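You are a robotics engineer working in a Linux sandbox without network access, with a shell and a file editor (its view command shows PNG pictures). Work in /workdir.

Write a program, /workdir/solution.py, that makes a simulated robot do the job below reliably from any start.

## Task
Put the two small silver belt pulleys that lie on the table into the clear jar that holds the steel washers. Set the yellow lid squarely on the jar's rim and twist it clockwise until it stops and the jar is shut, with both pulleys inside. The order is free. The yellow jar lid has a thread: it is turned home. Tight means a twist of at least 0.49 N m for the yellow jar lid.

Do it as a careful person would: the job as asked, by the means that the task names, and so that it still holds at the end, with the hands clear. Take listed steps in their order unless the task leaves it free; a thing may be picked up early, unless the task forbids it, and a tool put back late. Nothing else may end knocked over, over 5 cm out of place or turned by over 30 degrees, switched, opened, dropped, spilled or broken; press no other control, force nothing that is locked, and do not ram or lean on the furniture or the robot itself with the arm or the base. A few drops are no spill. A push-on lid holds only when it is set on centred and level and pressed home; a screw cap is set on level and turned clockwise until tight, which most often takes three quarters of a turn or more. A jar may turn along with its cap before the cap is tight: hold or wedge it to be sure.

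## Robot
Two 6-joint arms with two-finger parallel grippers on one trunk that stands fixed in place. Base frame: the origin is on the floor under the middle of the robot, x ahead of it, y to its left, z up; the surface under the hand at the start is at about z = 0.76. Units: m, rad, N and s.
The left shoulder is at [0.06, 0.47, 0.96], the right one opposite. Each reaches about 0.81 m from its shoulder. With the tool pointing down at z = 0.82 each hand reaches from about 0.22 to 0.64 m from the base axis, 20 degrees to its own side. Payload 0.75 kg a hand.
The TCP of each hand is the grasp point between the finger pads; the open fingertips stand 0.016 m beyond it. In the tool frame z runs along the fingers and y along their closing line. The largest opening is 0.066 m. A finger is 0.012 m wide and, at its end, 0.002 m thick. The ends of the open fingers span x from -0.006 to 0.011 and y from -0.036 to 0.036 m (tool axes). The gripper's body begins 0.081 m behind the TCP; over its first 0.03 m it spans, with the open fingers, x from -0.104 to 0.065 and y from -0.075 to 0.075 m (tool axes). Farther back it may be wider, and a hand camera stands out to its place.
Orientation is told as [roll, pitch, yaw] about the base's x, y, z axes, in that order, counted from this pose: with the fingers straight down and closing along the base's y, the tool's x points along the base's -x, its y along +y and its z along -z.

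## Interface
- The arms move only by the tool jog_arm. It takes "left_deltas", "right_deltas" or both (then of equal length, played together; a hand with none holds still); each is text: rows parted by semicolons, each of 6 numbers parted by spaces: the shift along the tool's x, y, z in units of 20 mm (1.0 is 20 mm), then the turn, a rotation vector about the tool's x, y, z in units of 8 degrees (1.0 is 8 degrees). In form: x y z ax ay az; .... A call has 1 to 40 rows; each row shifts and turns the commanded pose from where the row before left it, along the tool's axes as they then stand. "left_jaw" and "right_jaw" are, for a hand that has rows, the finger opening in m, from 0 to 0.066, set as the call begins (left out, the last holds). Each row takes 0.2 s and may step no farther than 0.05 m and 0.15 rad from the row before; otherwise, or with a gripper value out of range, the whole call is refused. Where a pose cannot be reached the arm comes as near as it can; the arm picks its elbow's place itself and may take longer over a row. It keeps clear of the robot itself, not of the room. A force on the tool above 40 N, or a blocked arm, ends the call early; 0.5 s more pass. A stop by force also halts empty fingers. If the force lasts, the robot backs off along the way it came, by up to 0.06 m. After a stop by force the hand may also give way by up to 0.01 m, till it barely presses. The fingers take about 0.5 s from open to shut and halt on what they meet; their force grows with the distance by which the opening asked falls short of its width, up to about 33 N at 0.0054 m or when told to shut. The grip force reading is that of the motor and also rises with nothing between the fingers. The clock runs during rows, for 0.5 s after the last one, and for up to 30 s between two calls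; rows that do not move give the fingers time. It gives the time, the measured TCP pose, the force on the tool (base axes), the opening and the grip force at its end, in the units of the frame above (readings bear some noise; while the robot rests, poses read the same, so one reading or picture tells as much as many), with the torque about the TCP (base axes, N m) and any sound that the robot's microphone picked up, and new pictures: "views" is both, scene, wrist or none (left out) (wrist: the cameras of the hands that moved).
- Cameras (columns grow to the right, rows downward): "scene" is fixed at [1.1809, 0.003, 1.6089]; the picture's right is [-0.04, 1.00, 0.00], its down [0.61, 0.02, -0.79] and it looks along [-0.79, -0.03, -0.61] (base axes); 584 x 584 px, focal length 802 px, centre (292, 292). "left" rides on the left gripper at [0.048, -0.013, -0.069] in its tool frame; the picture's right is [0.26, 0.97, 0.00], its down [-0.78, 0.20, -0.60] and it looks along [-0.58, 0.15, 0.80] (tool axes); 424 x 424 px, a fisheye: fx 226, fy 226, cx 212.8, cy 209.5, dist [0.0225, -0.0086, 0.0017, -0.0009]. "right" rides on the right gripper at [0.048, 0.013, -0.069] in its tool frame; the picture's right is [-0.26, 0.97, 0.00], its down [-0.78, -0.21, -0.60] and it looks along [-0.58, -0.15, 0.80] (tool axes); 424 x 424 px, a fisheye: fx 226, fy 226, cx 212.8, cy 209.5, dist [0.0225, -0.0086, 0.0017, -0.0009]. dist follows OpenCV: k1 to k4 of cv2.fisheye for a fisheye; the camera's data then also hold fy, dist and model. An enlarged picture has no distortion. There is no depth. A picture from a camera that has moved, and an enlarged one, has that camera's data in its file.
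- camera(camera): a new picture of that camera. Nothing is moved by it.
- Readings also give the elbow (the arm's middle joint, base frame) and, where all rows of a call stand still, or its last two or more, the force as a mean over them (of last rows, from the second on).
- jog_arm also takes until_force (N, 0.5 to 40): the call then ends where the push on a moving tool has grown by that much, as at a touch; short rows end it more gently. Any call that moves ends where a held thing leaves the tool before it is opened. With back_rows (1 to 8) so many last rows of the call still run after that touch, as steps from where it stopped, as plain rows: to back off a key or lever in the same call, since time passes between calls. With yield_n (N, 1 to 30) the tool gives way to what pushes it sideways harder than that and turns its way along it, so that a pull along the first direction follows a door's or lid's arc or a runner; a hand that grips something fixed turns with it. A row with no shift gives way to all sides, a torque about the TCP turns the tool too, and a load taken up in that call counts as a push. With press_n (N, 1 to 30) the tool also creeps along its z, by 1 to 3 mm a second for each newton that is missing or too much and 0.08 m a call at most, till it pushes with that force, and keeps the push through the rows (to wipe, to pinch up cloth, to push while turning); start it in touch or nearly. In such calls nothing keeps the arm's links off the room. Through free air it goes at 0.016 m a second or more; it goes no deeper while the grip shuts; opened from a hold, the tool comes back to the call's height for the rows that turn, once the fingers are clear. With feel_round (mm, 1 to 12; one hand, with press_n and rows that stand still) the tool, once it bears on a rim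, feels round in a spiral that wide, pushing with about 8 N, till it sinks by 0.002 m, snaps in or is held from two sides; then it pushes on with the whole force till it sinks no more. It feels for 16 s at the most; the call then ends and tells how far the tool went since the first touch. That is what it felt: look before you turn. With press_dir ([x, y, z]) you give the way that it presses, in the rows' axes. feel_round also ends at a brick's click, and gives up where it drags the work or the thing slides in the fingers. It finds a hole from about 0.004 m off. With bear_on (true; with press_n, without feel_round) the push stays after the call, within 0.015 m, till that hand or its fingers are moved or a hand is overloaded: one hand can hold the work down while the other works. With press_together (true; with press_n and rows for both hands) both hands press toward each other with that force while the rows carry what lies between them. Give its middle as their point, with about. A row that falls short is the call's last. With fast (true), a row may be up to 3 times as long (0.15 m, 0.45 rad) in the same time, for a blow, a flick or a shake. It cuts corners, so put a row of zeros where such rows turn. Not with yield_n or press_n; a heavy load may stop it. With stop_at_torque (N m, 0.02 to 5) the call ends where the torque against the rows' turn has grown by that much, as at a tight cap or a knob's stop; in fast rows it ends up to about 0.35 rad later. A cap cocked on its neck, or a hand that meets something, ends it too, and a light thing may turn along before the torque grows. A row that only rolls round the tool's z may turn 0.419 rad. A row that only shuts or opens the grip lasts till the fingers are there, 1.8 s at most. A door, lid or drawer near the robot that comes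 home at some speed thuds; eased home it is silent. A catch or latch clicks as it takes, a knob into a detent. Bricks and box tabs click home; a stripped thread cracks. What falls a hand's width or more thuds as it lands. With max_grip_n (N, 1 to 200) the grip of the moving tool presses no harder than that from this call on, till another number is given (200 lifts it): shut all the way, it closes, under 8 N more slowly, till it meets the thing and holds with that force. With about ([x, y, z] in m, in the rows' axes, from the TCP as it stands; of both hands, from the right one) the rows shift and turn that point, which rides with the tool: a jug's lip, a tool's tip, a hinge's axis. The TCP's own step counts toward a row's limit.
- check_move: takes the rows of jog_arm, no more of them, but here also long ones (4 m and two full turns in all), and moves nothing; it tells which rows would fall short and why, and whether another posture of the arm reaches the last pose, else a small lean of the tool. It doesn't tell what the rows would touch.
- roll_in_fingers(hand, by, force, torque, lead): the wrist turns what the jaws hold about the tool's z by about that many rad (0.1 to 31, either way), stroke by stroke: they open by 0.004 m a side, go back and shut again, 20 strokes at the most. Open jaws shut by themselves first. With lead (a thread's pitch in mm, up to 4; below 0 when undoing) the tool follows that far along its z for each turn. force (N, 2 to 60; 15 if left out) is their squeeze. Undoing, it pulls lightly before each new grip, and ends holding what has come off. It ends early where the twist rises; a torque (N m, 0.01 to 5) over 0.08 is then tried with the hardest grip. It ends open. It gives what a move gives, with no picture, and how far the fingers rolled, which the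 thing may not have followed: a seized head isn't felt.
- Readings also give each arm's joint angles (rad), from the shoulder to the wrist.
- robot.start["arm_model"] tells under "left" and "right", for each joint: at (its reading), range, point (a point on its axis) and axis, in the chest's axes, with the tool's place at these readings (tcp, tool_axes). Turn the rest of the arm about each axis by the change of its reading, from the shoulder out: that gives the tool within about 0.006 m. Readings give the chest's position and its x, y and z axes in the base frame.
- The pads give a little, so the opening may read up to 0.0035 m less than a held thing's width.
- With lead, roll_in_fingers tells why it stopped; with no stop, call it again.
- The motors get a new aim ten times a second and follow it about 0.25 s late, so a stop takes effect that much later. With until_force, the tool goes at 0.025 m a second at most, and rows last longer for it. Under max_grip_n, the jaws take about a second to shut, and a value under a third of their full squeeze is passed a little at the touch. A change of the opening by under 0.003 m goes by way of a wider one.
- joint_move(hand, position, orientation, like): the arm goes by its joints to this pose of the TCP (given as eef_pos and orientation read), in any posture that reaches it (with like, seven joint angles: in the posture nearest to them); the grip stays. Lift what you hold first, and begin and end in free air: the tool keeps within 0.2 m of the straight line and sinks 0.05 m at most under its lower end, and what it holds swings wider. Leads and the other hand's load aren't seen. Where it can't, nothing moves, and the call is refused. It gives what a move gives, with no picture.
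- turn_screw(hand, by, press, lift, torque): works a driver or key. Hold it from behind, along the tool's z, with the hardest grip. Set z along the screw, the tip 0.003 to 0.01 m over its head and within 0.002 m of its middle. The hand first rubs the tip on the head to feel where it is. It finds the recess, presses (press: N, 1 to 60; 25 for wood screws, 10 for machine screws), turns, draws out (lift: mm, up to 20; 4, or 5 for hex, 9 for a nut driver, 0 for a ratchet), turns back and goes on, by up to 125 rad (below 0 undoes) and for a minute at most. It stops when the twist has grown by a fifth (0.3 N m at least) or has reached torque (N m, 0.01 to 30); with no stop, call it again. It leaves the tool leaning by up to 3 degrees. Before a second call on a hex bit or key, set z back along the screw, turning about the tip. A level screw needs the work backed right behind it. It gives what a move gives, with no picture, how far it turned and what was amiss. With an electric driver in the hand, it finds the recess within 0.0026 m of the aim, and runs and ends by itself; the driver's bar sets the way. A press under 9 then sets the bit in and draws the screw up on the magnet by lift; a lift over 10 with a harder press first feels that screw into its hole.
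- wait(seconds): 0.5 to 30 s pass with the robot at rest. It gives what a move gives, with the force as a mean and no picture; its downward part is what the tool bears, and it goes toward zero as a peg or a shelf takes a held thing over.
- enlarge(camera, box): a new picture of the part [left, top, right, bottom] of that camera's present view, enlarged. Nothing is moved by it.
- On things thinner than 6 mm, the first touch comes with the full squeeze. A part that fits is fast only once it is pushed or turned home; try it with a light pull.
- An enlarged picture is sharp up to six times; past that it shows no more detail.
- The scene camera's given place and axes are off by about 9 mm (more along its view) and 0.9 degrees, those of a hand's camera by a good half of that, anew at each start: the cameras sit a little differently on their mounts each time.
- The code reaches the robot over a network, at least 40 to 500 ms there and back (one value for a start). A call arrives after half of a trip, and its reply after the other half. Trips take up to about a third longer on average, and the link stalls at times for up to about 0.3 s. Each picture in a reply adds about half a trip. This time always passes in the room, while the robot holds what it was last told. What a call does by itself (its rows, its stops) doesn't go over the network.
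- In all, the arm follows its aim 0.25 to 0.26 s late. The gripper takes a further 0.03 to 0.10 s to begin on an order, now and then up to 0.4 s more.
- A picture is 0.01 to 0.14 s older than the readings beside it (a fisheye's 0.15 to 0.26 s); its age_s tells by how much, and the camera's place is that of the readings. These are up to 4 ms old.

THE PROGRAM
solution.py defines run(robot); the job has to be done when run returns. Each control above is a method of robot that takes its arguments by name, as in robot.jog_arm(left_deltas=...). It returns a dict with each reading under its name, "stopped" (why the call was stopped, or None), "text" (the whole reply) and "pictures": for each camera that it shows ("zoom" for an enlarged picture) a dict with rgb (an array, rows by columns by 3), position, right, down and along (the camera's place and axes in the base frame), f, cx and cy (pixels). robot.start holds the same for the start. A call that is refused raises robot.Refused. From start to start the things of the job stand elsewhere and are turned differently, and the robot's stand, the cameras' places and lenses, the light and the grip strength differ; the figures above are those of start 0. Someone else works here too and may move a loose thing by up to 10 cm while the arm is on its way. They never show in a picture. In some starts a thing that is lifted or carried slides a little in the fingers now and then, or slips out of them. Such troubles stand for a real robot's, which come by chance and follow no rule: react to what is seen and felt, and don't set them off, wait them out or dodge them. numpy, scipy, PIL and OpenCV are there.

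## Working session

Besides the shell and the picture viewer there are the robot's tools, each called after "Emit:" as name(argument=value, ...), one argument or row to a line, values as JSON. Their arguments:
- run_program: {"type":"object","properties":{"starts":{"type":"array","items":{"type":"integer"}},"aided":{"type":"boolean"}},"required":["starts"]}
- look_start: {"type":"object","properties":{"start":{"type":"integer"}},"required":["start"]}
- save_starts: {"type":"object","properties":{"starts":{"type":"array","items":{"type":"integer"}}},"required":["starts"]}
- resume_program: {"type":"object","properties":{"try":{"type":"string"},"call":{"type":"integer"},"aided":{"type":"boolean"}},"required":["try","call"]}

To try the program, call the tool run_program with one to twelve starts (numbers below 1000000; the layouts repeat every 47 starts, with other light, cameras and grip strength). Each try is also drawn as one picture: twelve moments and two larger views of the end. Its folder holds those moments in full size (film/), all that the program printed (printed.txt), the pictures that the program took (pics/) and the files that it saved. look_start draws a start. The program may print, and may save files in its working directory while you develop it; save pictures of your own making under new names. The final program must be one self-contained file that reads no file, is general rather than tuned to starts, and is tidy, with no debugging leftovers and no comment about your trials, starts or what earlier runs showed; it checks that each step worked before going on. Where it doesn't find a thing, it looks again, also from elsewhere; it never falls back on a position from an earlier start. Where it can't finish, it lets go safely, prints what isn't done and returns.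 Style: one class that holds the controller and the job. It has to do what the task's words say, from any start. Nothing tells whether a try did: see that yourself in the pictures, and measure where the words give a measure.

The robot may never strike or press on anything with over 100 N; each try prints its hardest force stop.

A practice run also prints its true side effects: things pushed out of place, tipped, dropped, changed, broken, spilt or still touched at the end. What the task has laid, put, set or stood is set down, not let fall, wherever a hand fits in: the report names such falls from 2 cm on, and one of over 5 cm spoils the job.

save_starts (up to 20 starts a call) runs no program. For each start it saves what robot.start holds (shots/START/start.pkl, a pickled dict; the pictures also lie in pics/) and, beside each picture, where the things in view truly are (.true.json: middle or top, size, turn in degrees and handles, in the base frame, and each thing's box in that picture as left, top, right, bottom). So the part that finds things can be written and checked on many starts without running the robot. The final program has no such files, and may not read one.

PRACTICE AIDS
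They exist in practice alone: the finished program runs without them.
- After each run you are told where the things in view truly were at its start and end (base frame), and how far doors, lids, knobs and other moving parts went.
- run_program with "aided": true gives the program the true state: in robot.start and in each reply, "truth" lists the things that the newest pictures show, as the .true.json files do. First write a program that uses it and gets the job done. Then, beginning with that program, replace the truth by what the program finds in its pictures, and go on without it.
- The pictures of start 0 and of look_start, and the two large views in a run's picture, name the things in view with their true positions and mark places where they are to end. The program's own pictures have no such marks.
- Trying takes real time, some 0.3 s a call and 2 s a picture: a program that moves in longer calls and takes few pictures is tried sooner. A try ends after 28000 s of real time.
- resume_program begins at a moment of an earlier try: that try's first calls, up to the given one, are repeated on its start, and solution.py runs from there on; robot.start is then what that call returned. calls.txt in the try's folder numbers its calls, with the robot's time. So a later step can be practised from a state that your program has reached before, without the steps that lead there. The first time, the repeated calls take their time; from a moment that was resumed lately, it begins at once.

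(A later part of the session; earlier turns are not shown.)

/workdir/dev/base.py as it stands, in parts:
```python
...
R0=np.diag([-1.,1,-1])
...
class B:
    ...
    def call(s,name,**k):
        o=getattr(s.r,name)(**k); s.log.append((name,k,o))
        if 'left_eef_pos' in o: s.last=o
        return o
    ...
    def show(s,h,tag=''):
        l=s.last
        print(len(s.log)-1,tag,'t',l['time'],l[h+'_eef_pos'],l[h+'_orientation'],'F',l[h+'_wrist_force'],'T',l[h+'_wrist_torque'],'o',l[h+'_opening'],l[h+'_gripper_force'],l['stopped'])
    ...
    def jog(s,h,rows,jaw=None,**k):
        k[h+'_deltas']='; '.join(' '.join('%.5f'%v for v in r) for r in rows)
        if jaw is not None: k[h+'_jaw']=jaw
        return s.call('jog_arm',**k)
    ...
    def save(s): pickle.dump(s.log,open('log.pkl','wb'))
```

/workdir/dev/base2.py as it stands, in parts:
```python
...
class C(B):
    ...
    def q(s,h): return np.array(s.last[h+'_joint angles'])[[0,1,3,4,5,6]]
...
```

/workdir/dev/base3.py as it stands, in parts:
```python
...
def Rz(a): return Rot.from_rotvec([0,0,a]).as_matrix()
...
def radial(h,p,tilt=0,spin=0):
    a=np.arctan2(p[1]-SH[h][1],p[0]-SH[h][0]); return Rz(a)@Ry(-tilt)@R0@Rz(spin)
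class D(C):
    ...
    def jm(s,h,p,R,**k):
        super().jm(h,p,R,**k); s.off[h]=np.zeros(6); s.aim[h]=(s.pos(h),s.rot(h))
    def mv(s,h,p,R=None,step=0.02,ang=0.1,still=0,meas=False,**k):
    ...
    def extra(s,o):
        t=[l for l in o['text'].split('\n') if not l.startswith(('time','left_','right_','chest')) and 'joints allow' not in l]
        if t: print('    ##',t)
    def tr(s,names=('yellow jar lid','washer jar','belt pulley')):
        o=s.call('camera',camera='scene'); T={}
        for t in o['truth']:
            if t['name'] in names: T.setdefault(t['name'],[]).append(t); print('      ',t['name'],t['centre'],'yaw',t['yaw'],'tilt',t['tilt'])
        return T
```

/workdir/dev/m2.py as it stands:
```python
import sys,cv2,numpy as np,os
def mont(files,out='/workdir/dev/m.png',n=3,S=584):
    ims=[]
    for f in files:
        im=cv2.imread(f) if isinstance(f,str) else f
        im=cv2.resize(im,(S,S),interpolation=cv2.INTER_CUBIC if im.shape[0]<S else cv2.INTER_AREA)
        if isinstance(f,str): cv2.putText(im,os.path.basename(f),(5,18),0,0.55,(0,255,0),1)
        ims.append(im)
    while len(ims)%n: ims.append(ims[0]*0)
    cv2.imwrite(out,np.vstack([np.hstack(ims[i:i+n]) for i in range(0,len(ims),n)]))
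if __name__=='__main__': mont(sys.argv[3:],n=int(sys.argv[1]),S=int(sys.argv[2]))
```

```bash
cd /workdir/runs/010_start0; grep -v "^left_\|^chest\|^right_[ejog]" printed.txt
```

```text
1  t 87.8 [0.4781, -0.1241, 0.8048] [-0.005, -0.005, -1.96] F [2.1, 1.9, 5.4] T [-0.26, 0.16, 0.09] o 0.066 0.0 None
       washer jar [0.486, -0.121, 0.808] yaw -80.0 tilt 0
       yellow jar lid [0.486, -0.121, 0.845] yaw 92.0 tilt 0
4 jm t 93.4 [0.4808, -0.1204, 0.9096] [0.019, 0.01, 1.677] F [-19.4, -16.2, -4.7] T [0.16, -0.27, -0.07] o 0.066 0.1 None
5 mv err [ 0.4 -0.1 -0.3] t 94.3 [0.4827, -0.1177, 0.8997] [0.002, 0.002, 1.686] F [25.6, 20.6, 0.7] T [-0.11, 0.29, -0.01] o 0.066 0.1 None
6 mv err [ 0.  -0.1 -2.5] t 96.1 [0.4823, -0.1177, 0.8515] [0.004, 0.003, 1.686] F [5.5, 4.0, 5.8] T [-0.22, 0.28, 0.05] o 0.066 0.0 None
7  t 97.8 [0.4824, -0.1176, 0.851] [0.002, 0.003, 1.686] F [16.0, 14.0, 11.6] T [-0.46, 0.43, 0.01] o 0.0513 33.1 None
       washer jar [0.486, -0.121, 0.808] yaw -80.0 tilt 0
       yellow jar lid [0.486, -0.121, 0.845] yaw 92.0 tilt 0
9  t 100.3 [0.4866, -0.1139, 0.849] [-0.031, -0.019, 1.688] F [7.8, 6.6, 32.9] T [-0.76, 0.87, 0.02] o 0.0514 32.9 None
       washer jar [0.489, -0.118, 0.808] yaw -78.0 tilt 1
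       yellow jar lid [0.49, -0.118, 0.845] yaw 93.0 tilt 1
11  t 101.8 [0.4885, -0.1117, 0.8491] [-0.042, -0.033, 1.501] F [1.3, -0.6, 28.9] T [-0.6, 0.84, 0.29] o 0.0514 33.2 None
12  t 103.0 [0.4901, -0.1103, 0.8486] [-0.04, -0.05, 1.291] F [9.3, 7.2, 34.2] T [-0.56, 0.76, 0.31] o 0.0514 32.7 None
13  t 104.3 [0.4908, -0.1107, 0.8487] [-0.032, -0.058, 1.086] F [-4.6, -5.2, 31.6] T [-0.51, 0.64, 0.36] o 0.0514 33.1 None
14  t 105.5 [0.4921, -0.1089, 0.8482] [-0.021, -0.073, 0.878] F [-4.9, -3.8, 33.9] T [-0.69, 0.45, 0.41] o 0.0514 32.9 None
       washer jar [0.494, -0.113, 0.808] yaw -124.0 tilt 0
       yellow jar lid [0.494, -0.113, 0.845] yaw 48.0 tilt 0
16  t 107.0 [0.4924, -0.1073, 0.8478] [-0.004, -0.082, 0.665] F [4.8, 4.8, 35.7] T [-0.45, 0.57, 0.37] o 0.0512 33.0 None
17  t 108.2 [0.4922, -0.1074, 0.8475] [0.014, -0.08, 0.455] F [-13.5, -12.2, 31.8] T [-0.16, 0.06, 0.34] o 0.0513 32.7 None
18  t 109.5 [0.4939, -0.106, 0.8468] [0.037, -0.086, 0.246] F [4.7, 3.6, 37.0] T [-0.61, 0.43, 0.32] o 0.0509 32.4 None
19  t 110.7 [0.4945, -0.1062, 0.8467] [0.054, -0.079, 0.04] F [1.8, 1.4, 34.5] T [-0.52, 0.26, 0.32] o 0.0509 32.5 None
       washer jar [0.497, -0.109, 0.808] yaw -170.0 tilt 0
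       yellow jar lid [0.497, -0.109, 0.845] yaw 1.0 tilt 0
21  t 112.6 [0.4945, -0.1063, 0.8465] [0.056, -0.079, 0.018] F [-2.8, -2.1, 35.3] T [-0.4, 0.11, 0.11] o 0.0511 31.7 None
time: 112.6
right_wrist_force: [-2.8, -2.1, 35.3]
right_mean force: [-1.91, -1.49, 35.67]
right_wrist_torque: [-0.4, 0.11, 0.11]
22  t 113.8 [0.4806, -0.1166, 0.7948] [-0.005, 0.006, 0.016] F [-6.7, -3.7, 2.8] T [0.16, -0.34, 0.07] o 0.066 0.2 None
       washer jar [0.497, -0.12, 0.808] yaw -164.0 tilt 0
       yellow jar lid [0.497, -0.12, 0.845] yaw 6.0 tilt 0
25 jm t 117.8 [0.4905, -0.1171, 0.9113] [0.019, 0.012, 1.675] F [-25.0, -20.6, -5.9] T [0.19, -0.27, -0.01] o 0.066 0.1 None
26 mv err [-0.3 -0.3 -0.6] t 118.7 [0.493, -0.1169, 0.8994] [0.003, 0.0, 1.675] F [25.9, 21.4, 1.4] T [-0.18, 0.29, -0.05] o 0.066 0.0 None
27 mv err [-1.5 -0.3 -3.2] t 120.6 [0.4918, -0.1169, 0.8508] [0.003, 0.005, 1.675] F [6.3, 4.5, 5.8] T [-0.24, 0.22, 0.0] o 0.066 0.0 None
28  t 121.8 [0.4918, -0.1167, 0.8502] [0.001, 0.005, 1.675] F [11.2, 9.7, 10.4] T [-0.41, 0.41, 0.03] o 0.0518 32.8 None
       washer jar [0.495, -0.12, 0.808] yaw -164.0 tilt 0
       yellow jar lid [0.495, -0.12, 0.845] yaw 6.0 tilt 0
30 mv err [-1.4  0.1 -3.3] t 123.7 [0.4919, -0.1165, 0.8707] [0.007, 0.002, 1.676] F [-5.6, -2.5, -10.8] T [0.22, -0.25, -0.05] o 0.0518 32.7 None
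       washer jar [0.495, -0.119, 0.828] yaw -165.0 tilt 0
       yellow jar lid [0.495, -0.119, 0.865] yaw 6.0 tilt 0
32 mv err [-0.2 -0.7 -3.1] t 125.0 [0.4931, -0.1173, 0.8709] [-0.11, -0.068, 1.679] F [21.3, 18.7, -3.8] T [-0.12, 0.23, -0.03] o 0.0518 32.7 None
       washer jar [0.5, -0.117, 0.828] yaw -164.0 tilt 8
       yellow jar lid [0.496, -0.12, 0.864] yaw 7.0 tilt 8
34 mv err [ 0.  -1.6 -4.9] t 126.7 [0.4933, -0.1182, 0.8531] [-0.113, -0.072, 1.681] F [4.0, 3.9, 3.9] T [-0.26, 0.23, -0.01] o 0.0518 33.0 None
       washer jar [0.5, -0.117, 0.81] yaw -164.0 tilt 8
       yellow jar lid [0.496, -0.121, 0.847] yaw 7.0 tilt 8
36  t 129.1 [0.5024, -0.1088, 0.8475] [-0.161, -0.101, 1.688] F [-17.8, -13.4, 23.8] T [-0.36, 0.93, 0.12] o 0.0533 33.3 None
       washer jar [0.507, -0.11, 0.808] yaw -164.0 tilt 2
       yellow jar lid [0.506, -0.11, 0.845] yaw 6.0 tilt 2
38  t 131.0 [0.5064, -0.1082, 0.8464] [-0.148, -0.136, 1.496] F [2.5, 2.6, 2.6] T [-0.19, 0.38, 0.03] o 0.0536 32.8 stopped in row 3 (right hand): the force on the tool passed its limit at 40 N (the readings are from after the stop); the commanded pose is now the measured one
    ## ['stops so far: 1, the hardest at 40 N', 'stopped in row 3 (right hand): the force on the tool passed its limit at 40 N (the readings are from after the stop); the commanded pose is now the measured one']
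39  t 132.6 [0.5064, -0.1082, 0.8465] [-0.148, -0.136, 1.496] F [3.3, 2.8, 2.1] T [-0.16, 0.37, -0.03] o 0.0536 32.9 None
time: 132.6
right_wrist_force: [3.3, 2.8, 2.1]
right_mean force: [2.71, 2.05, 2.47]
right_wrist_torque: [-0.16, 0.37, -0.03]
stops so far: 1, the hardest at 40 N
```

```bash
cd /workdir; cat dev/base.py dev/base2.py dev/base3.py > solution.py; cat >> solution.py <<'E'
def run(robot):
    b=D(robot); h='right'; g='left'; Z=np.zeros(6); N=('yellow jar lid','washer jar')
    try:
        up=np.array([0,0,1.])
        b.jog(h,[[0,0,-.5,0,0,0]]*5); b.show(h); J=np.array(b.tr(N)['washer jar'][0]['centre'])
        G=J-0.010*up; R=radial(g,G,np.pi/2); d=R[:,2]
        b.jm(g,G-0.10*d+0.05*up,R,like=[0.9,0.3,0,1.8,0,-0.8,0]); print(b.q(g))
        b.mv(g,G-0.07*d,R,meas=True,views='both')
        b.call('enlarge',camera=g,box=[110,30,330,250])
        b.mv(g,G-0.035*d,R,step=0.01,views='both')
        b.mv(g,G,R,step=0.01,views='both'); b.tr(N)
        b.jog(g,[Z]*2,jaw=0.0,views='both'); b.show(g); b.show(h); b.tr(N)
        for i in range(24):
            o=b.jog(h,[[0,0,0,0,0,.125]]*2); b.show(h); b.show(g); b.extra(o)
            if i%3==2: b.tr(N)
            if o['stopped']: break
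        b.call('enlarge',camera='scene',box=[90,290,350,550])
    finally: b.save()
E
grep -n "97.8" runs/010_start0/calls.txt
```

```text
93:93 97.8 s jog_arm
```

Emit:
resume_program(
  try="010_start0",
  call=93,
  aided=true,
)

```text
start 0: the program ran to its end; ended at 138 s after 43 calls; force stops 0; side effects: jar was pushed out of place; jar is still touched; jar/cap is still touched; picture: runs/011_start0/film.png
truly, at the start (base frame, m): belt pulley middle [0.388, 0.098, 0.768], turned -167.0 degrees; washer jar middle [0.483, -0.128, 0.808], turned -8.0 degrees; belt pulley middle [0.315, -0.07, 0.768], turned 61.0 degrees; yellow jar lid middle [0.41, -0.17, 0.775], turned -90.0 degrees; steel washer middle [0.484, -0.128, 0.774], turned 52.0 degrees; steel washer middle [0.483, -0.128, 0.771], turned 32.0 degrees; steel washer middle [0.484, -0.128, 0.768], turned 12.0 degrees; steel washer middle [0.483, -0.128, 0.765], turned -8.0 degrees; eraser middle [0.55, -0.32, 0.766], turned -110.0 degrees; yellow sticky flag middle [0.624, -0.118, 0.76], turned 138.0 degrees; yellow sticky flag middle [0.585, 0.148, 0.777], turned 85.0 degrees
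truly, at the end (base frame, m): belt pulley middle [0.388, 0.098, 0.768], turned -167.0 degrees; washer jar middle [0.478, -0.12, 0.836], turned -102.0 degrees; belt pulley middle [0.478, -0.121, 0.812], turned -24.0 degrees; yellow jar lid middle [0.478, -0.118, 0.872], turned 53.0 degrees; steel washer middle [0.482, -0.12, 0.802], turned -42.0 degrees; steel washer middle [0.482, -0.119, 0.799], turned -62.0 degrees; steel washer middle [0.482, -0.121, 0.796], turned -82.0 degrees; steel washer middle [0.482, -0.12, 0.793], turned -101.0 degrees; yellow sticky flag middle [0.624, -0.118, 0.76], turned 138.0 degrees; eraser middle [0.55, -0.32, 0.766], turned -110.0 degrees; small screwdriver middle [0.663, -0.194, 0.767], turned -53.0 degrees; sticky note pad middle [0.71, -0.239, 0.769], turned -70.0 degrees; driver bit middle [0.729, -0.198, 0.763], turned -88.0 degrees; yellow sticky flag middle [0.585, 0.148, 0.777], turned 85.0 degrees; yellow pencil middle [0.764, -0.226, 0.764], turned -92.0 degrees; yellow sticky flag middle [0.649, 0.131, 0.779], turned 178.0 degrees
1 [0.4748, -0.1158, 0.8792] [0.019, 0.04, 1.169] F [-3.4, -1.7, -8.1] T [0.16, 0.11, 0.52] o 0.0509 31.9 None
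31  t 128.1 [0.4728, -0.1342, 0.8279] [3.127, -1.557, 2.183] F [-1.1, 0.8, 7.5] T [0.16, 0.12, -0.52] o 0.0527 26.4 None
32  t 129.1 [0.4749, -0.1156, 0.8793] [0.019, 0.04, 1.152] F [0.9, 1.5, -5.6] T [0.04, 0.15, 0.75] o 0.0509 32.0 None
32  t 129.1 [0.4729, -0.1342, 0.8279] [3.121, -1.555, 2.192] F [-0.8, 0.7, 6.7] T [0.05, 0.14, -0.63] o 0.0525 26.4 None
33  t 130.2 [0.4748, -0.1155, 0.8793] [0.018, 0.04, 1.126] F [3.9, 5.6, -5.6] T [0.0, 0.17, 0.85] o 0.0509 32.4 None
33  t 130.2 [0.473, -0.1341, 0.8278] [3.081, -1.557, 2.23] F [-1.9, 0.3, 7.0] T [-0.04, 0.05, -0.76] o 0.0524 26.8 None
       washer jar [0.478, -0.121, 0.836] yaw -95.0 tilt 3
       yellow jar lid [0.478, -0.119, 0.872] yaw 63.0 tilt 3
35  t 131.4 [0.4748, -0.1155, 0.8793] [0.017, 0.04, 1.091] F [4.8, 5.2, -5.8] T [0.06, 0.2, 0.94] o 0.0509 31.9 None
35  t 131.4 [0.4731, -0.134, 0.8277] [2.969, -1.555, 2.34] F [0.0, -2.3, 8.0] T [0.33, 0.35, -0.78] o 0.0523 33.0 None
36  t 132.5 [0.4748, -0.1156, 0.8792] [0.015, 0.04, 1.065] F [4.8, 5.0, -6.0] T [0.09, 0.22, 1.0] o 0.0509 32.4 None
36  t 132.5 [0.4732, -0.1339, 0.8276] [2.957, -1.555, 2.351] F [0.0, -0.7, 7.3] T [0.27, 0.34, -0.82] o 0.0523 32.4 None
37  t 133.5 [0.4748, -0.1156, 0.8792] [0.014, 0.042, 1.032] F [5.0, 5.1, -5.7] T [0.06, 0.19, 1.01] o 0.0509 32.0 None
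37  t 133.5 [0.4733, -0.1337, 0.8275] [2.95, -1.555, 2.36] F [0.3, -1.3, 7.5] T [0.24, 0.25, -0.87] o 0.0523 32.1 None
       washer jar [0.478, -0.121, 0.836] yaw -96.0 tilt 3
       yellow jar lid [0.478, -0.119, 0.872] yaw 59.0 tilt 3
39  t 134.8 [0.4745, -0.1152, 0.8791] [0.014, 0.042, 0.988] F [4.3, 5.1, -5.9] T [-0.06, 0.16, 0.9] o 0.0509 32.3 None
39  t 134.8 [0.4734, -0.1335, 0.8276] [2.899, -1.555, 2.409] F [-0.1, -2.2, 6.8] T [0.24, 0.27, -0.76] o 0.0523 32.7 None
40  t 136.2 [0.4739, -0.1141, 0.8791] [0.014, 0.04, 0.944] F [15.5, 15.4, -1.8] T [-0.2, 0.29, 0.79] o 0.0509 32.1 None
40  t 136.2 [0.4734, -0.1335, 0.8275] [2.8, -1.555, 2.508] F [-0.3, -1.8, 7.8] T [0.29, 0.19, -0.64] o 0.0517 31.6 None
41  t 137.2 [0.4739, -0.1144, 0.8791] [0.011, 0.04, 0.918] F [-4.4, -2.5, -9.2] T [0.55, -0.06, 0.86] o 0.0509 31.8 None
41  t 137.2 [0.4734, -0.1335, 0.8275] [2.827, -1.555, 2.48] F [-5.2, 5.9, 9.1] T [-0.07, 0.03, -0.71] o 0.0521 31.6 None
       washer jar [0.478, -0.119, 0.835] yaw -102.0 tilt 3
       yellow jar lid [0.478, -0.118, 0.872] yaw 53.0 tilt 3
```

```bash
cd /workdir/runs/011_start0; head -64 printed.txt | cut -c1-260; cd pics; python3 /workdir/dev/m2.py 3 520 $(ls *left.png *zoom.png | sort | tail -n 6)
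```

```text
1  t 99.5 [0.477, -0.1217, 0.8741] [0.045, 0.031, 1.686] F [-6.6, -6.2, -9.2] T [0.22, -0.26, 0.05] o 0.0512 33.1 None
       washer jar [0.479, -0.127, 0.831] yaw -80.0 tilt 3
       yellow jar lid [0.48, -0.126, 0.868] yaw 92.0 tilt 3
solution.py:80: UserWarning: Gimbal lock detected. Setting third angle to zero since it is not possible to uniquely determine all angles.
  super().jm(h,p,R,**k); s.off[h]=np.zeros(6); s.aim[h]=(s.pos(h),s.rot(h))
3 jm t 103.4 [0.4207, -0.0418, 0.8617] [-0.089, -1.541, -0.866] F [-4.8, 9.5, 8.1] T [0.35, 0.25, -0.03] o 0.0659 0.0 None
[ 0.958  0.829  1.731  0.003 -0.958  0.   ]
4 mv err [ 1.3 -1.   5.7] t 104.6 [0.4401, -0.0707, 0.8267] [-2.906, -1.561, 1.944] F [-7.9, 11.5, 10.9] T [0.05, 0.0, -0.03] o 0.0659 0.1 None
6 mv err [ 0.6 -0.6  5.9] t 106.4 [0.4595, -0.099, 0.8269] [-2.806, -1.56, 1.845] F [-9.5, 15.9, 13.1] T [0.25, 0.25, -0.1] o 0.0659 0.1 None
7 mv err [-4.2 -4.   5.7] t 108.0 [0.4748, -0.131, 0.8267] [-2.973, -1.561, 2.004] F [-13.8, 18.5, 14.0] T [0.4, 0.37, -0.15] o 0.0659 0.0 None
       washer jar [0.481, -0.127, 0.835] yaw -80.0 tilt 4
       yellow jar lid [0.482, -0.125, 0.872] yaw 92.0 tilt 4
9  t 109.7 [0.4728, -0.133, 0.827] [3.077, -1.558, 2.234] F [-5.5, 6.0, 8.9] T [0.01, 0.09, 0.06] o 0.0541 33.3 None
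9  t 109.7 [0.4797, -0.1207, 0.8786] [0.032, 0.028, 1.688] F [4.0, 1.4, -8.1] T [0.24, -0.3, 0.04] o 0.0512 33.3 None
       washer jar [0.483, -0.126, 0.836] yaw -79.0 tilt 3
       yellow jar lid [0.483, -0.124, 0.872] yaw 92.0 tilt 3
11  t 111.1 [0.4793, -0.1211, 0.8788] [0.033, 0.03, 1.674] F [3.4, 1.4, -6.2] T [-0.13, -0.13, 0.39] o 0.0512 32.8 None
11  t 111.1 [0.4723, -0.1335, 0.8273] [-2.971, -1.559, 1.996] F [-6.4, 4.3, 9.4] T [-0.03, 0.14, -0.24] o 0.0541 33.3 None
12  t 112.2 [0.4794, -0.1211, 0.8789] [0.031, 0.031, 1.646] F [2.6, -0.8, -8.8] T [0.04, -0.21, 0.43] o 0.0512 32.4 None
12  t 112.2 [0.4724, -0.1335, 0.8273] [-3.016, -1.559, 2.042] F [-5.5, 5.9, 9.0] T [0.01, 0.13, -0.31] o 0.0541 32.6 None
13  t 113.2 [0.4794, -0.1211, 0.8789] [0.031, 0.031, 1.618] F [4.8, 3.6, -6.1] T [-0.14, -0.03, 0.53] o 0.0512 32.7 None
13  t 113.2 [0.4724, -0.1335, 0.8273] [-3.068, -1.559, 2.092] F [-4.9, 5.1, 8.2] T [-0.07, 0.09, -0.37] o 0.0541 32.7 None
       washer jar [0.482, -0.127, 0.836] yaw -80.0 tilt 3
       yellow jar lid [0.483, -0.125, 0.873] yaw 88.0 tilt 3
15  t 114.5 [0.4794, -0.1211, 0.8789] [0.029, 0.033, 1.583] F [1.7, -0.1, -8.0] T [0.07, -0.22, 0.57] o 0.0512 32.3 None
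15  t 114.5 [0.4725, -0.1335, 0.8273] [-3.119, -1.558, 2.143] F [-4.3, 3.6, 8.3] T [0.01, 0.18, -0.44] o 0.0541 32.9 None
16  t 115.5 [0.4794, -0.1211, 0.8789] [0.03, 0.033, 1.555] F [5.6, 3.4, -6.6] T [-0.14, -0.1, 0.67] o 0.0512 32.8 None
16  t 115.5 [0.4725, -0.1335, 0.8274] [3.133, -1.559, 2.177] F [-4.1, 2.7, 8.3] T [-0.01, 0.14, -0.5] o 0.0541 32.7 None
17  t 116.5 [0.4783, -0.1211, 0.8791] [0.031, 0.037, 1.519] F [-20.1, -18.8, -14.0] T [0.53, -0.58, 0.58] o 0.0512 33.0 None
17  t 116.5 [0.472, -0.1341, 0.8276] [-3.018, -1.557, 2.042] F [-4.7, 2.5, 9.0] T [0.31, 0.39, -0.45] o 0.0539 32.8 None
       washer jar [0.481, -0.127, 0.836] yaw -81.0 tilt 3
       yellow jar lid [0.482, -0.125, 0.873] yaw 83.0 tilt 3
19  t 117.8 [0.4789, -0.12, 0.8791] [0.027, 0.033, 1.487] F [-7.9, -7.9, -11.4] T [0.51, -0.41, 0.66] o 0.0509 33.3 None
19  t 117.8 [0.473, -0.1333, 0.828] [-3.14, -1.557, 2.166] F [-3.3, 2.8, 8.2] T [0.08, 0.22, -0.53] o 0.054 32.0 None
20  t 118.9 [0.4782, -0.1204, 0.8796] [0.026, 0.037, 1.459] F [-11.7, -10.8, -11.0] T [0.1, -0.32, 0.79] o 0.0509 32.5 None
20  t 118.9 [0.4725, -0.134, 0.8281] [3.112, -1.557, 2.196] F [-3.3, 2.3, 7.7] T [0.06, 0.21, -0.6] o 0.054 32.4 None
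21  t 119.9 [0.478, -0.1198, 0.8794] [0.028, 0.035, 1.421] F [2.0, 0.3, -8.2] T [-0.04, -0.15, 0.63] o 0.0509 32.5 None
21  t 119.9 [0.4726, -0.134, 0.8281] [3.089, -1.555, 2.218] F [-3.2, 1.8, 7.9] T [0.04, 0.07, -0.59] o 0.0538 31.9 None
       washer jar [0.481, -0.126, 0.836] yaw -83.0 tilt 3
       yellow jar lid [0.481, -0.124, 0.873] yaw 78.0 tilt 3
23  t 121.2 [0.4777, -0.1194, 0.8794] [0.024, 0.039, 1.391] F [1.8, 0.2, -7.1] T [0.07, 0.16, 0.75] o 0.0509 32.2 None
23  t 121.2 [0.4726, -0.134, 0.8282] [3.077, -1.555, 2.231] F [-2.2, 1.3, 7.8] T [0.02, 0.1, -0.66] o 0.0537 31.3 None
24  t 122.2 [0.4774, -0.1191, 0.8797] [0.024, 0.038, 1.365] F [-2.5, -2.5, -8.0] T [-0.06, -0.13, 0.85] o 0.0509 32.8 None
24  t 122.2 [0.4726, -0.1341, 0.8281] [3.003, -1.555, 2.304] F [-2.7, 1.9, 8.1] T [-0.03, 0.15, -0.65] o 0.0537 30.5 None
25  t 123.5 [0.4774, -0.1182, 0.8783] [0.021, 0.035, 1.316] F [-6.4, -4.7, -11.7] T [0.34, -0.57, 0.7] o 0.0509 32.2 None
25  t 123.5 [0.4733, -0.1336, 0.827] [3.007, -1.558, 2.3] F [-3.2, 3.0, 8.2] T [0.37, 0.35, -0.63] o 0.0537 31.0 None
       washer jar [0.48, -0.125, 0.835] yaw -86.0 tilt 3
       yellow jar lid [0.48, -0.123, 0.872] yaw 73.0 tilt 3
27  t 124.7 [0.4763, -0.1186, 0.8789] [0.021, 0.042, 1.288] F [-11.3, -10.6, -12.6] T [0.31, -0.16, 0.7] o 0.0509 32.4 None
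27  t 124.7 [0.4721, -0.1343, 0.8276] [-3.121, -1.557, 2.145] F [-2.6, 0.6, 8.9] T [0.19, 0.29, -0.57] o 0.0537 31.2 None
28  t 125.8 [0.4755, -0.1171, 0.8789] [0.021, 0.04, 1.236] F [-19.3, -15.5, -14.2] T [0.34, -0.62, 0.55] o 0.0509 32.4 None
28  t 125.8 [0.4726, -0.134, 0.8278] [-3.126, -1.557, 2.154] F [-2.2, 1.9, 7.2] T [0.42, 0.38, -0.47] o 0.0532 29.7 None
29  t 126.8 [0.4753, -0.1167, 0.8791] [0.021, 0.04, 1.218] F [-2.8, -2.0, -7.7] T [0.13, 0.05, 0.74] o 0.0509 32.6 None
29  t 126.8 [0.4726, -0.1341, 0.828] [3.136, -1.557, 2.173] F [-1.7, 1.2, 8.1] T [0.07, 0.16, -0.64] o 0.0529 28.6 None
       washer jar [0.479, -0.123, 0.836] yaw -91.0 tilt 3
       yellow jar lid [0.479, -0.121, 0.872] yaw 67.0 tilt 3
31  t 128.1 [0.4748, -0.1158, 0.8792] [0.019, 0.04, 1.169] F [-3.4, -1.7, -8.1] T [0.16, 0.11, 0.52] o 0.0509 31.9 None
31  t 128.1 [0.4728, -0.1342, 0.8279] [3.127, -1.557, 2.183] F [-1.1, 0.8, 7.5] T [0.16, 0.12, -0.52] o 0.0527 26.4 None
32  t 129.1 [0.4749, -0.1156, 0.8793] [0.019, 0.04, 1.152] F [0.9, 1.5, -5.6] T [0.04, 0.15, 0.75] o 0.0509 32.0 None
32  t 129.1 [0.4729, -0.1342, 0.8279] [3.121, -1.555, 2.192] F [-0.8, 0.7, 6.7] T [0.05, 0.14, -0.63] o 0.0525 26.4 None
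33  t 130.2 [0.4748, -0.1155, 0.8793] [0.018, 0.04, 1.126] F [3.9, 5.6, -5.6] T [0.0, 0.17, 0.85] o 0.0509 32.4 None
33  t 130.2 [0.473, -0.1341, 0.8278] [3.081, -1.557, 2.23] F [-1.9, 0.3, 7.0] T [-0.04, 0.05, -0.76] o 0.0524 26.8 None
       washer jar [0.478, -0.121, 0.836] yaw -95.0 tilt 3
       yellow jar lid [0.478, -0.119, 0.872] yaw 63.0 tilt 3
```

View /workdir/dev/m.png

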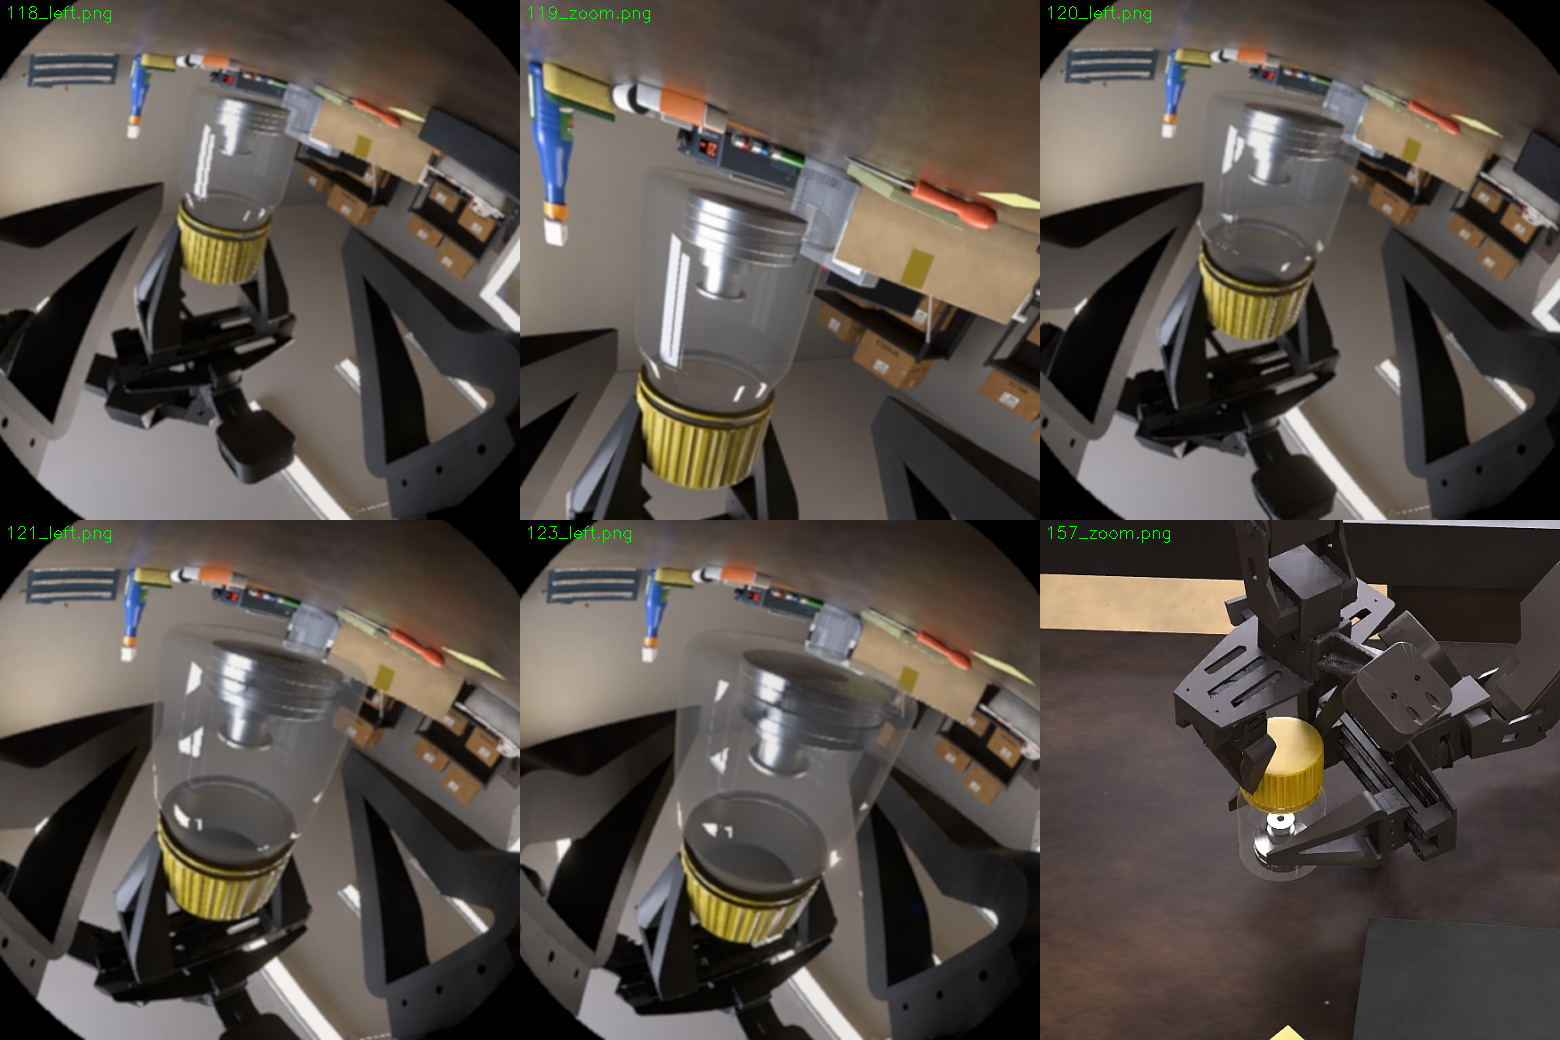

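```bash
cd /workdir; cat dev/base.py dev/base2.py dev/base3.py > solution.py; cat >> solution.py <<'E'
def run(robot):
    b=D(robot); Z=np.zeros(6)
    try:
        T=robot.start['truth']; J=np.array([t['centre'] for t in T if t['name']=='washer jar'][0])
        h='right' if J[1]>0 else 'left'; sg=1 if h=='left' else -1
        b.jm(h,[0.42,sg*0.55,0.9],Rz(sg*0.6)@R0)
        for o in (0.066,0.035,0.004):
            b.jog(h,[Z]*5,jaw=o,views='wrist'); b.show(h)
            for box in ([110,100,315,305],[20,170,230,380],[195,150,405,360]):
                b.call('enlarge',camera=h,box=box)
    finally: b.save()
E
```

```text
(no output)
```

Emit:
run_program(
  starts=[3,7,4],
  aided=true,
)

```text
start 3: the program ran to its end; ended at 10 s after 13 calls; force stops 0; side effects: none; picture: runs/012_start3/film.png
truly, at the start (base frame, m): belt pulley middle [0.431, 0.699, 0.768], turned -162.0 degrees; washer jar middle [0.502, 0.44, 0.808], turned 19.0 degrees; belt pulley middle [0.537, 0.624, 0.768], turned -55.0 degrees; steel washer middle [0.503, 0.44, 0.774], turned 79.0 degrees; yellow jar lid middle [0.622, 0.523, 0.775], turned -45.0 degrees
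truly, at the end (base frame, m): belt pulley middle [0.431, 0.699, 0.768], turned -162.0 degrees; washer jar middle [0.502, 0.44, 0.808], turned 19.0 degrees; belt pulley middle [0.537, 0.624, 0.768], turned -55.0 degrees; steel washer middle [0.503, 0.44, 0.774], turned 79.0 degrees; yellow jar lid middle [0.622, 0.523, 0.775], turned -45.0 degrees
1 jm t 1.3 [0.4198, -0.5486, 0.9005] [-0.002, 0.005, -0.593] F [1.3, 1.0, 7.0] T [0.11, 0.39, 0.02] o 0.066 0.0 None
2  t 3.1 [0.4195, -0.549, 0.8993] [-0.002, 0.007, -0.595] F [0.9, 0.0, 6.0] T [0.12, 0.43, 0.0] o 0.066 0.0 None
6  t 6.1 [0.419, -0.549, 0.8979] [-0.002, 0.005, -0.601] F [2.5, 0.2, 6.0] T [0.16, 0.41, -0.04] o 0.0351 0.0 None
10  t 9.1 [0.4187, -0.5491, 0.8974] [-0.002, 0.006, -0.6] F [-2.1, 1.8, 3.0] T [0.12, 0.16, -0.06] o 0.0042 0.1 None

start 7: the program ran to its end; ended at 10 s after 13 calls; force stops 0; side effects: none; picture: runs/012_start7/film.png
truly, at the start (base frame, m): belt pulley middle [0.557, -0.516, 0.768], turned 76.0 degrees; washer jar middle [0.519, -0.648, 0.808], turned -136.0 degrees; belt pulley middle [0.633, -0.486, 0.768], turned -123.0 degrees
truly, at the end (base frame, m): belt pulley middle [0.557, -0.516, 0.768], turned 76.0 degrees; washer jar middle [0.519, -0.648, 0.808], turned -136.0 degrees; belt pulley middle [0.633, -0.486, 0.768], turned -123.0 degrees
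1 jm t 2.4 [0.4179, 0.5481, 0.8873] [0.016, 0.037, 0.597] F [16.4, 1.7, -2.6] T [-0.08, 0.33, 0.03] o 0.0661 0.0 None
2  t 4.0 [0.4174, 0.5483, 0.8874] [0.016, 0.037, 0.599] F [15.3, 2.8, -2.4] T [-0.07, 0.29, 0.03] o 0.0661 0.0 None
6  t 6.3 [0.4172, 0.5488, 0.8878] [0.014, 0.031, 0.599] F [8.2, 0.3, -4.7] T [0.1, -0.22, 0.04] o 0.035 0.0 None
10  t 8.9 [0.4169, 0.5489, 0.8879] [0.014, 0.031, 0.599] F [5.7, 1.1, -6.0] T [0.12, -0.26, 0.01] o 0.004 0.1 None

start 4: the program ran to its end; ended at 10 s after 13 calls; force stops 0; side effects: none; picture: runs/012_start4/film.png
truly, at the start (base frame, m): belt pulley middle [0.532, 0.733, 0.768], turned -147.0 degrees; washer jar middle [0.511, 0.496, 0.808], turned -173.0 degrees; belt pulley middle [0.505, 0.584, 0.768], turned 76.0 degrees; steel washer middle [0.51, 0.496, 0.774], turned -113.0 degrees; steel washer middle [0.511, 0.496, 0.771], turned -133.0 degrees
truly, at the end (base frame, m): belt pulley middle [0.532, 0.733, 0.768], turned -147.0 degrees; washer jar middle [0.511, 0.496, 0.808], turned -173.0 degrees; belt pulley middle [0.505, 0.584, 0.768], turned 76.0 degrees; steel washer middle [0.51, 0.496, 0.774], turned -113.0 degrees; steel washer middle [0.511, 0.496, 0.771], turned -133.0 degrees
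1 jm t 1.3 [0.4207, -0.5485, 0.9011] [-0.003, 0.0, -0.59] F [2.5, -0.2, 6.9] T [0.09, 0.28, -0.02] o 0.066 0.0 None
2  t 3.0 [0.4202, -0.5487, 0.9003] [-0.003, 0.002, -0.592] F [2.8, 0.2, 6.7] T [0.11, 0.38, 0.03] o 0.066 0.1 None
6  t 5.8 [0.4196, -0.5487, 0.8989] [-0.005, 0.005, -0.595] F [-0.5, 1.2, 4.0] T [0.01, -0.02, -0.01] o 0.0349 0.1 None
10  t 8.6 [0.4192, -0.5489, 0.8982] [-0.005, 0.007, -0.595] F [0.3, -0.1, 4.9] T [0.01, 0.37, 0.0] o 0.0039 0.1 None
```

```bash
cd /workdir/runs/012_start3/pics; python3 /workdir/dev/m2.py 4 440 $(ls *right.png *zoom.png | sort | tail -n 12) $(ls ../../012_start7/pics/*{left,zoom}.png | sort | tail -n 12 | head -4)
```

```text
(no output)
```

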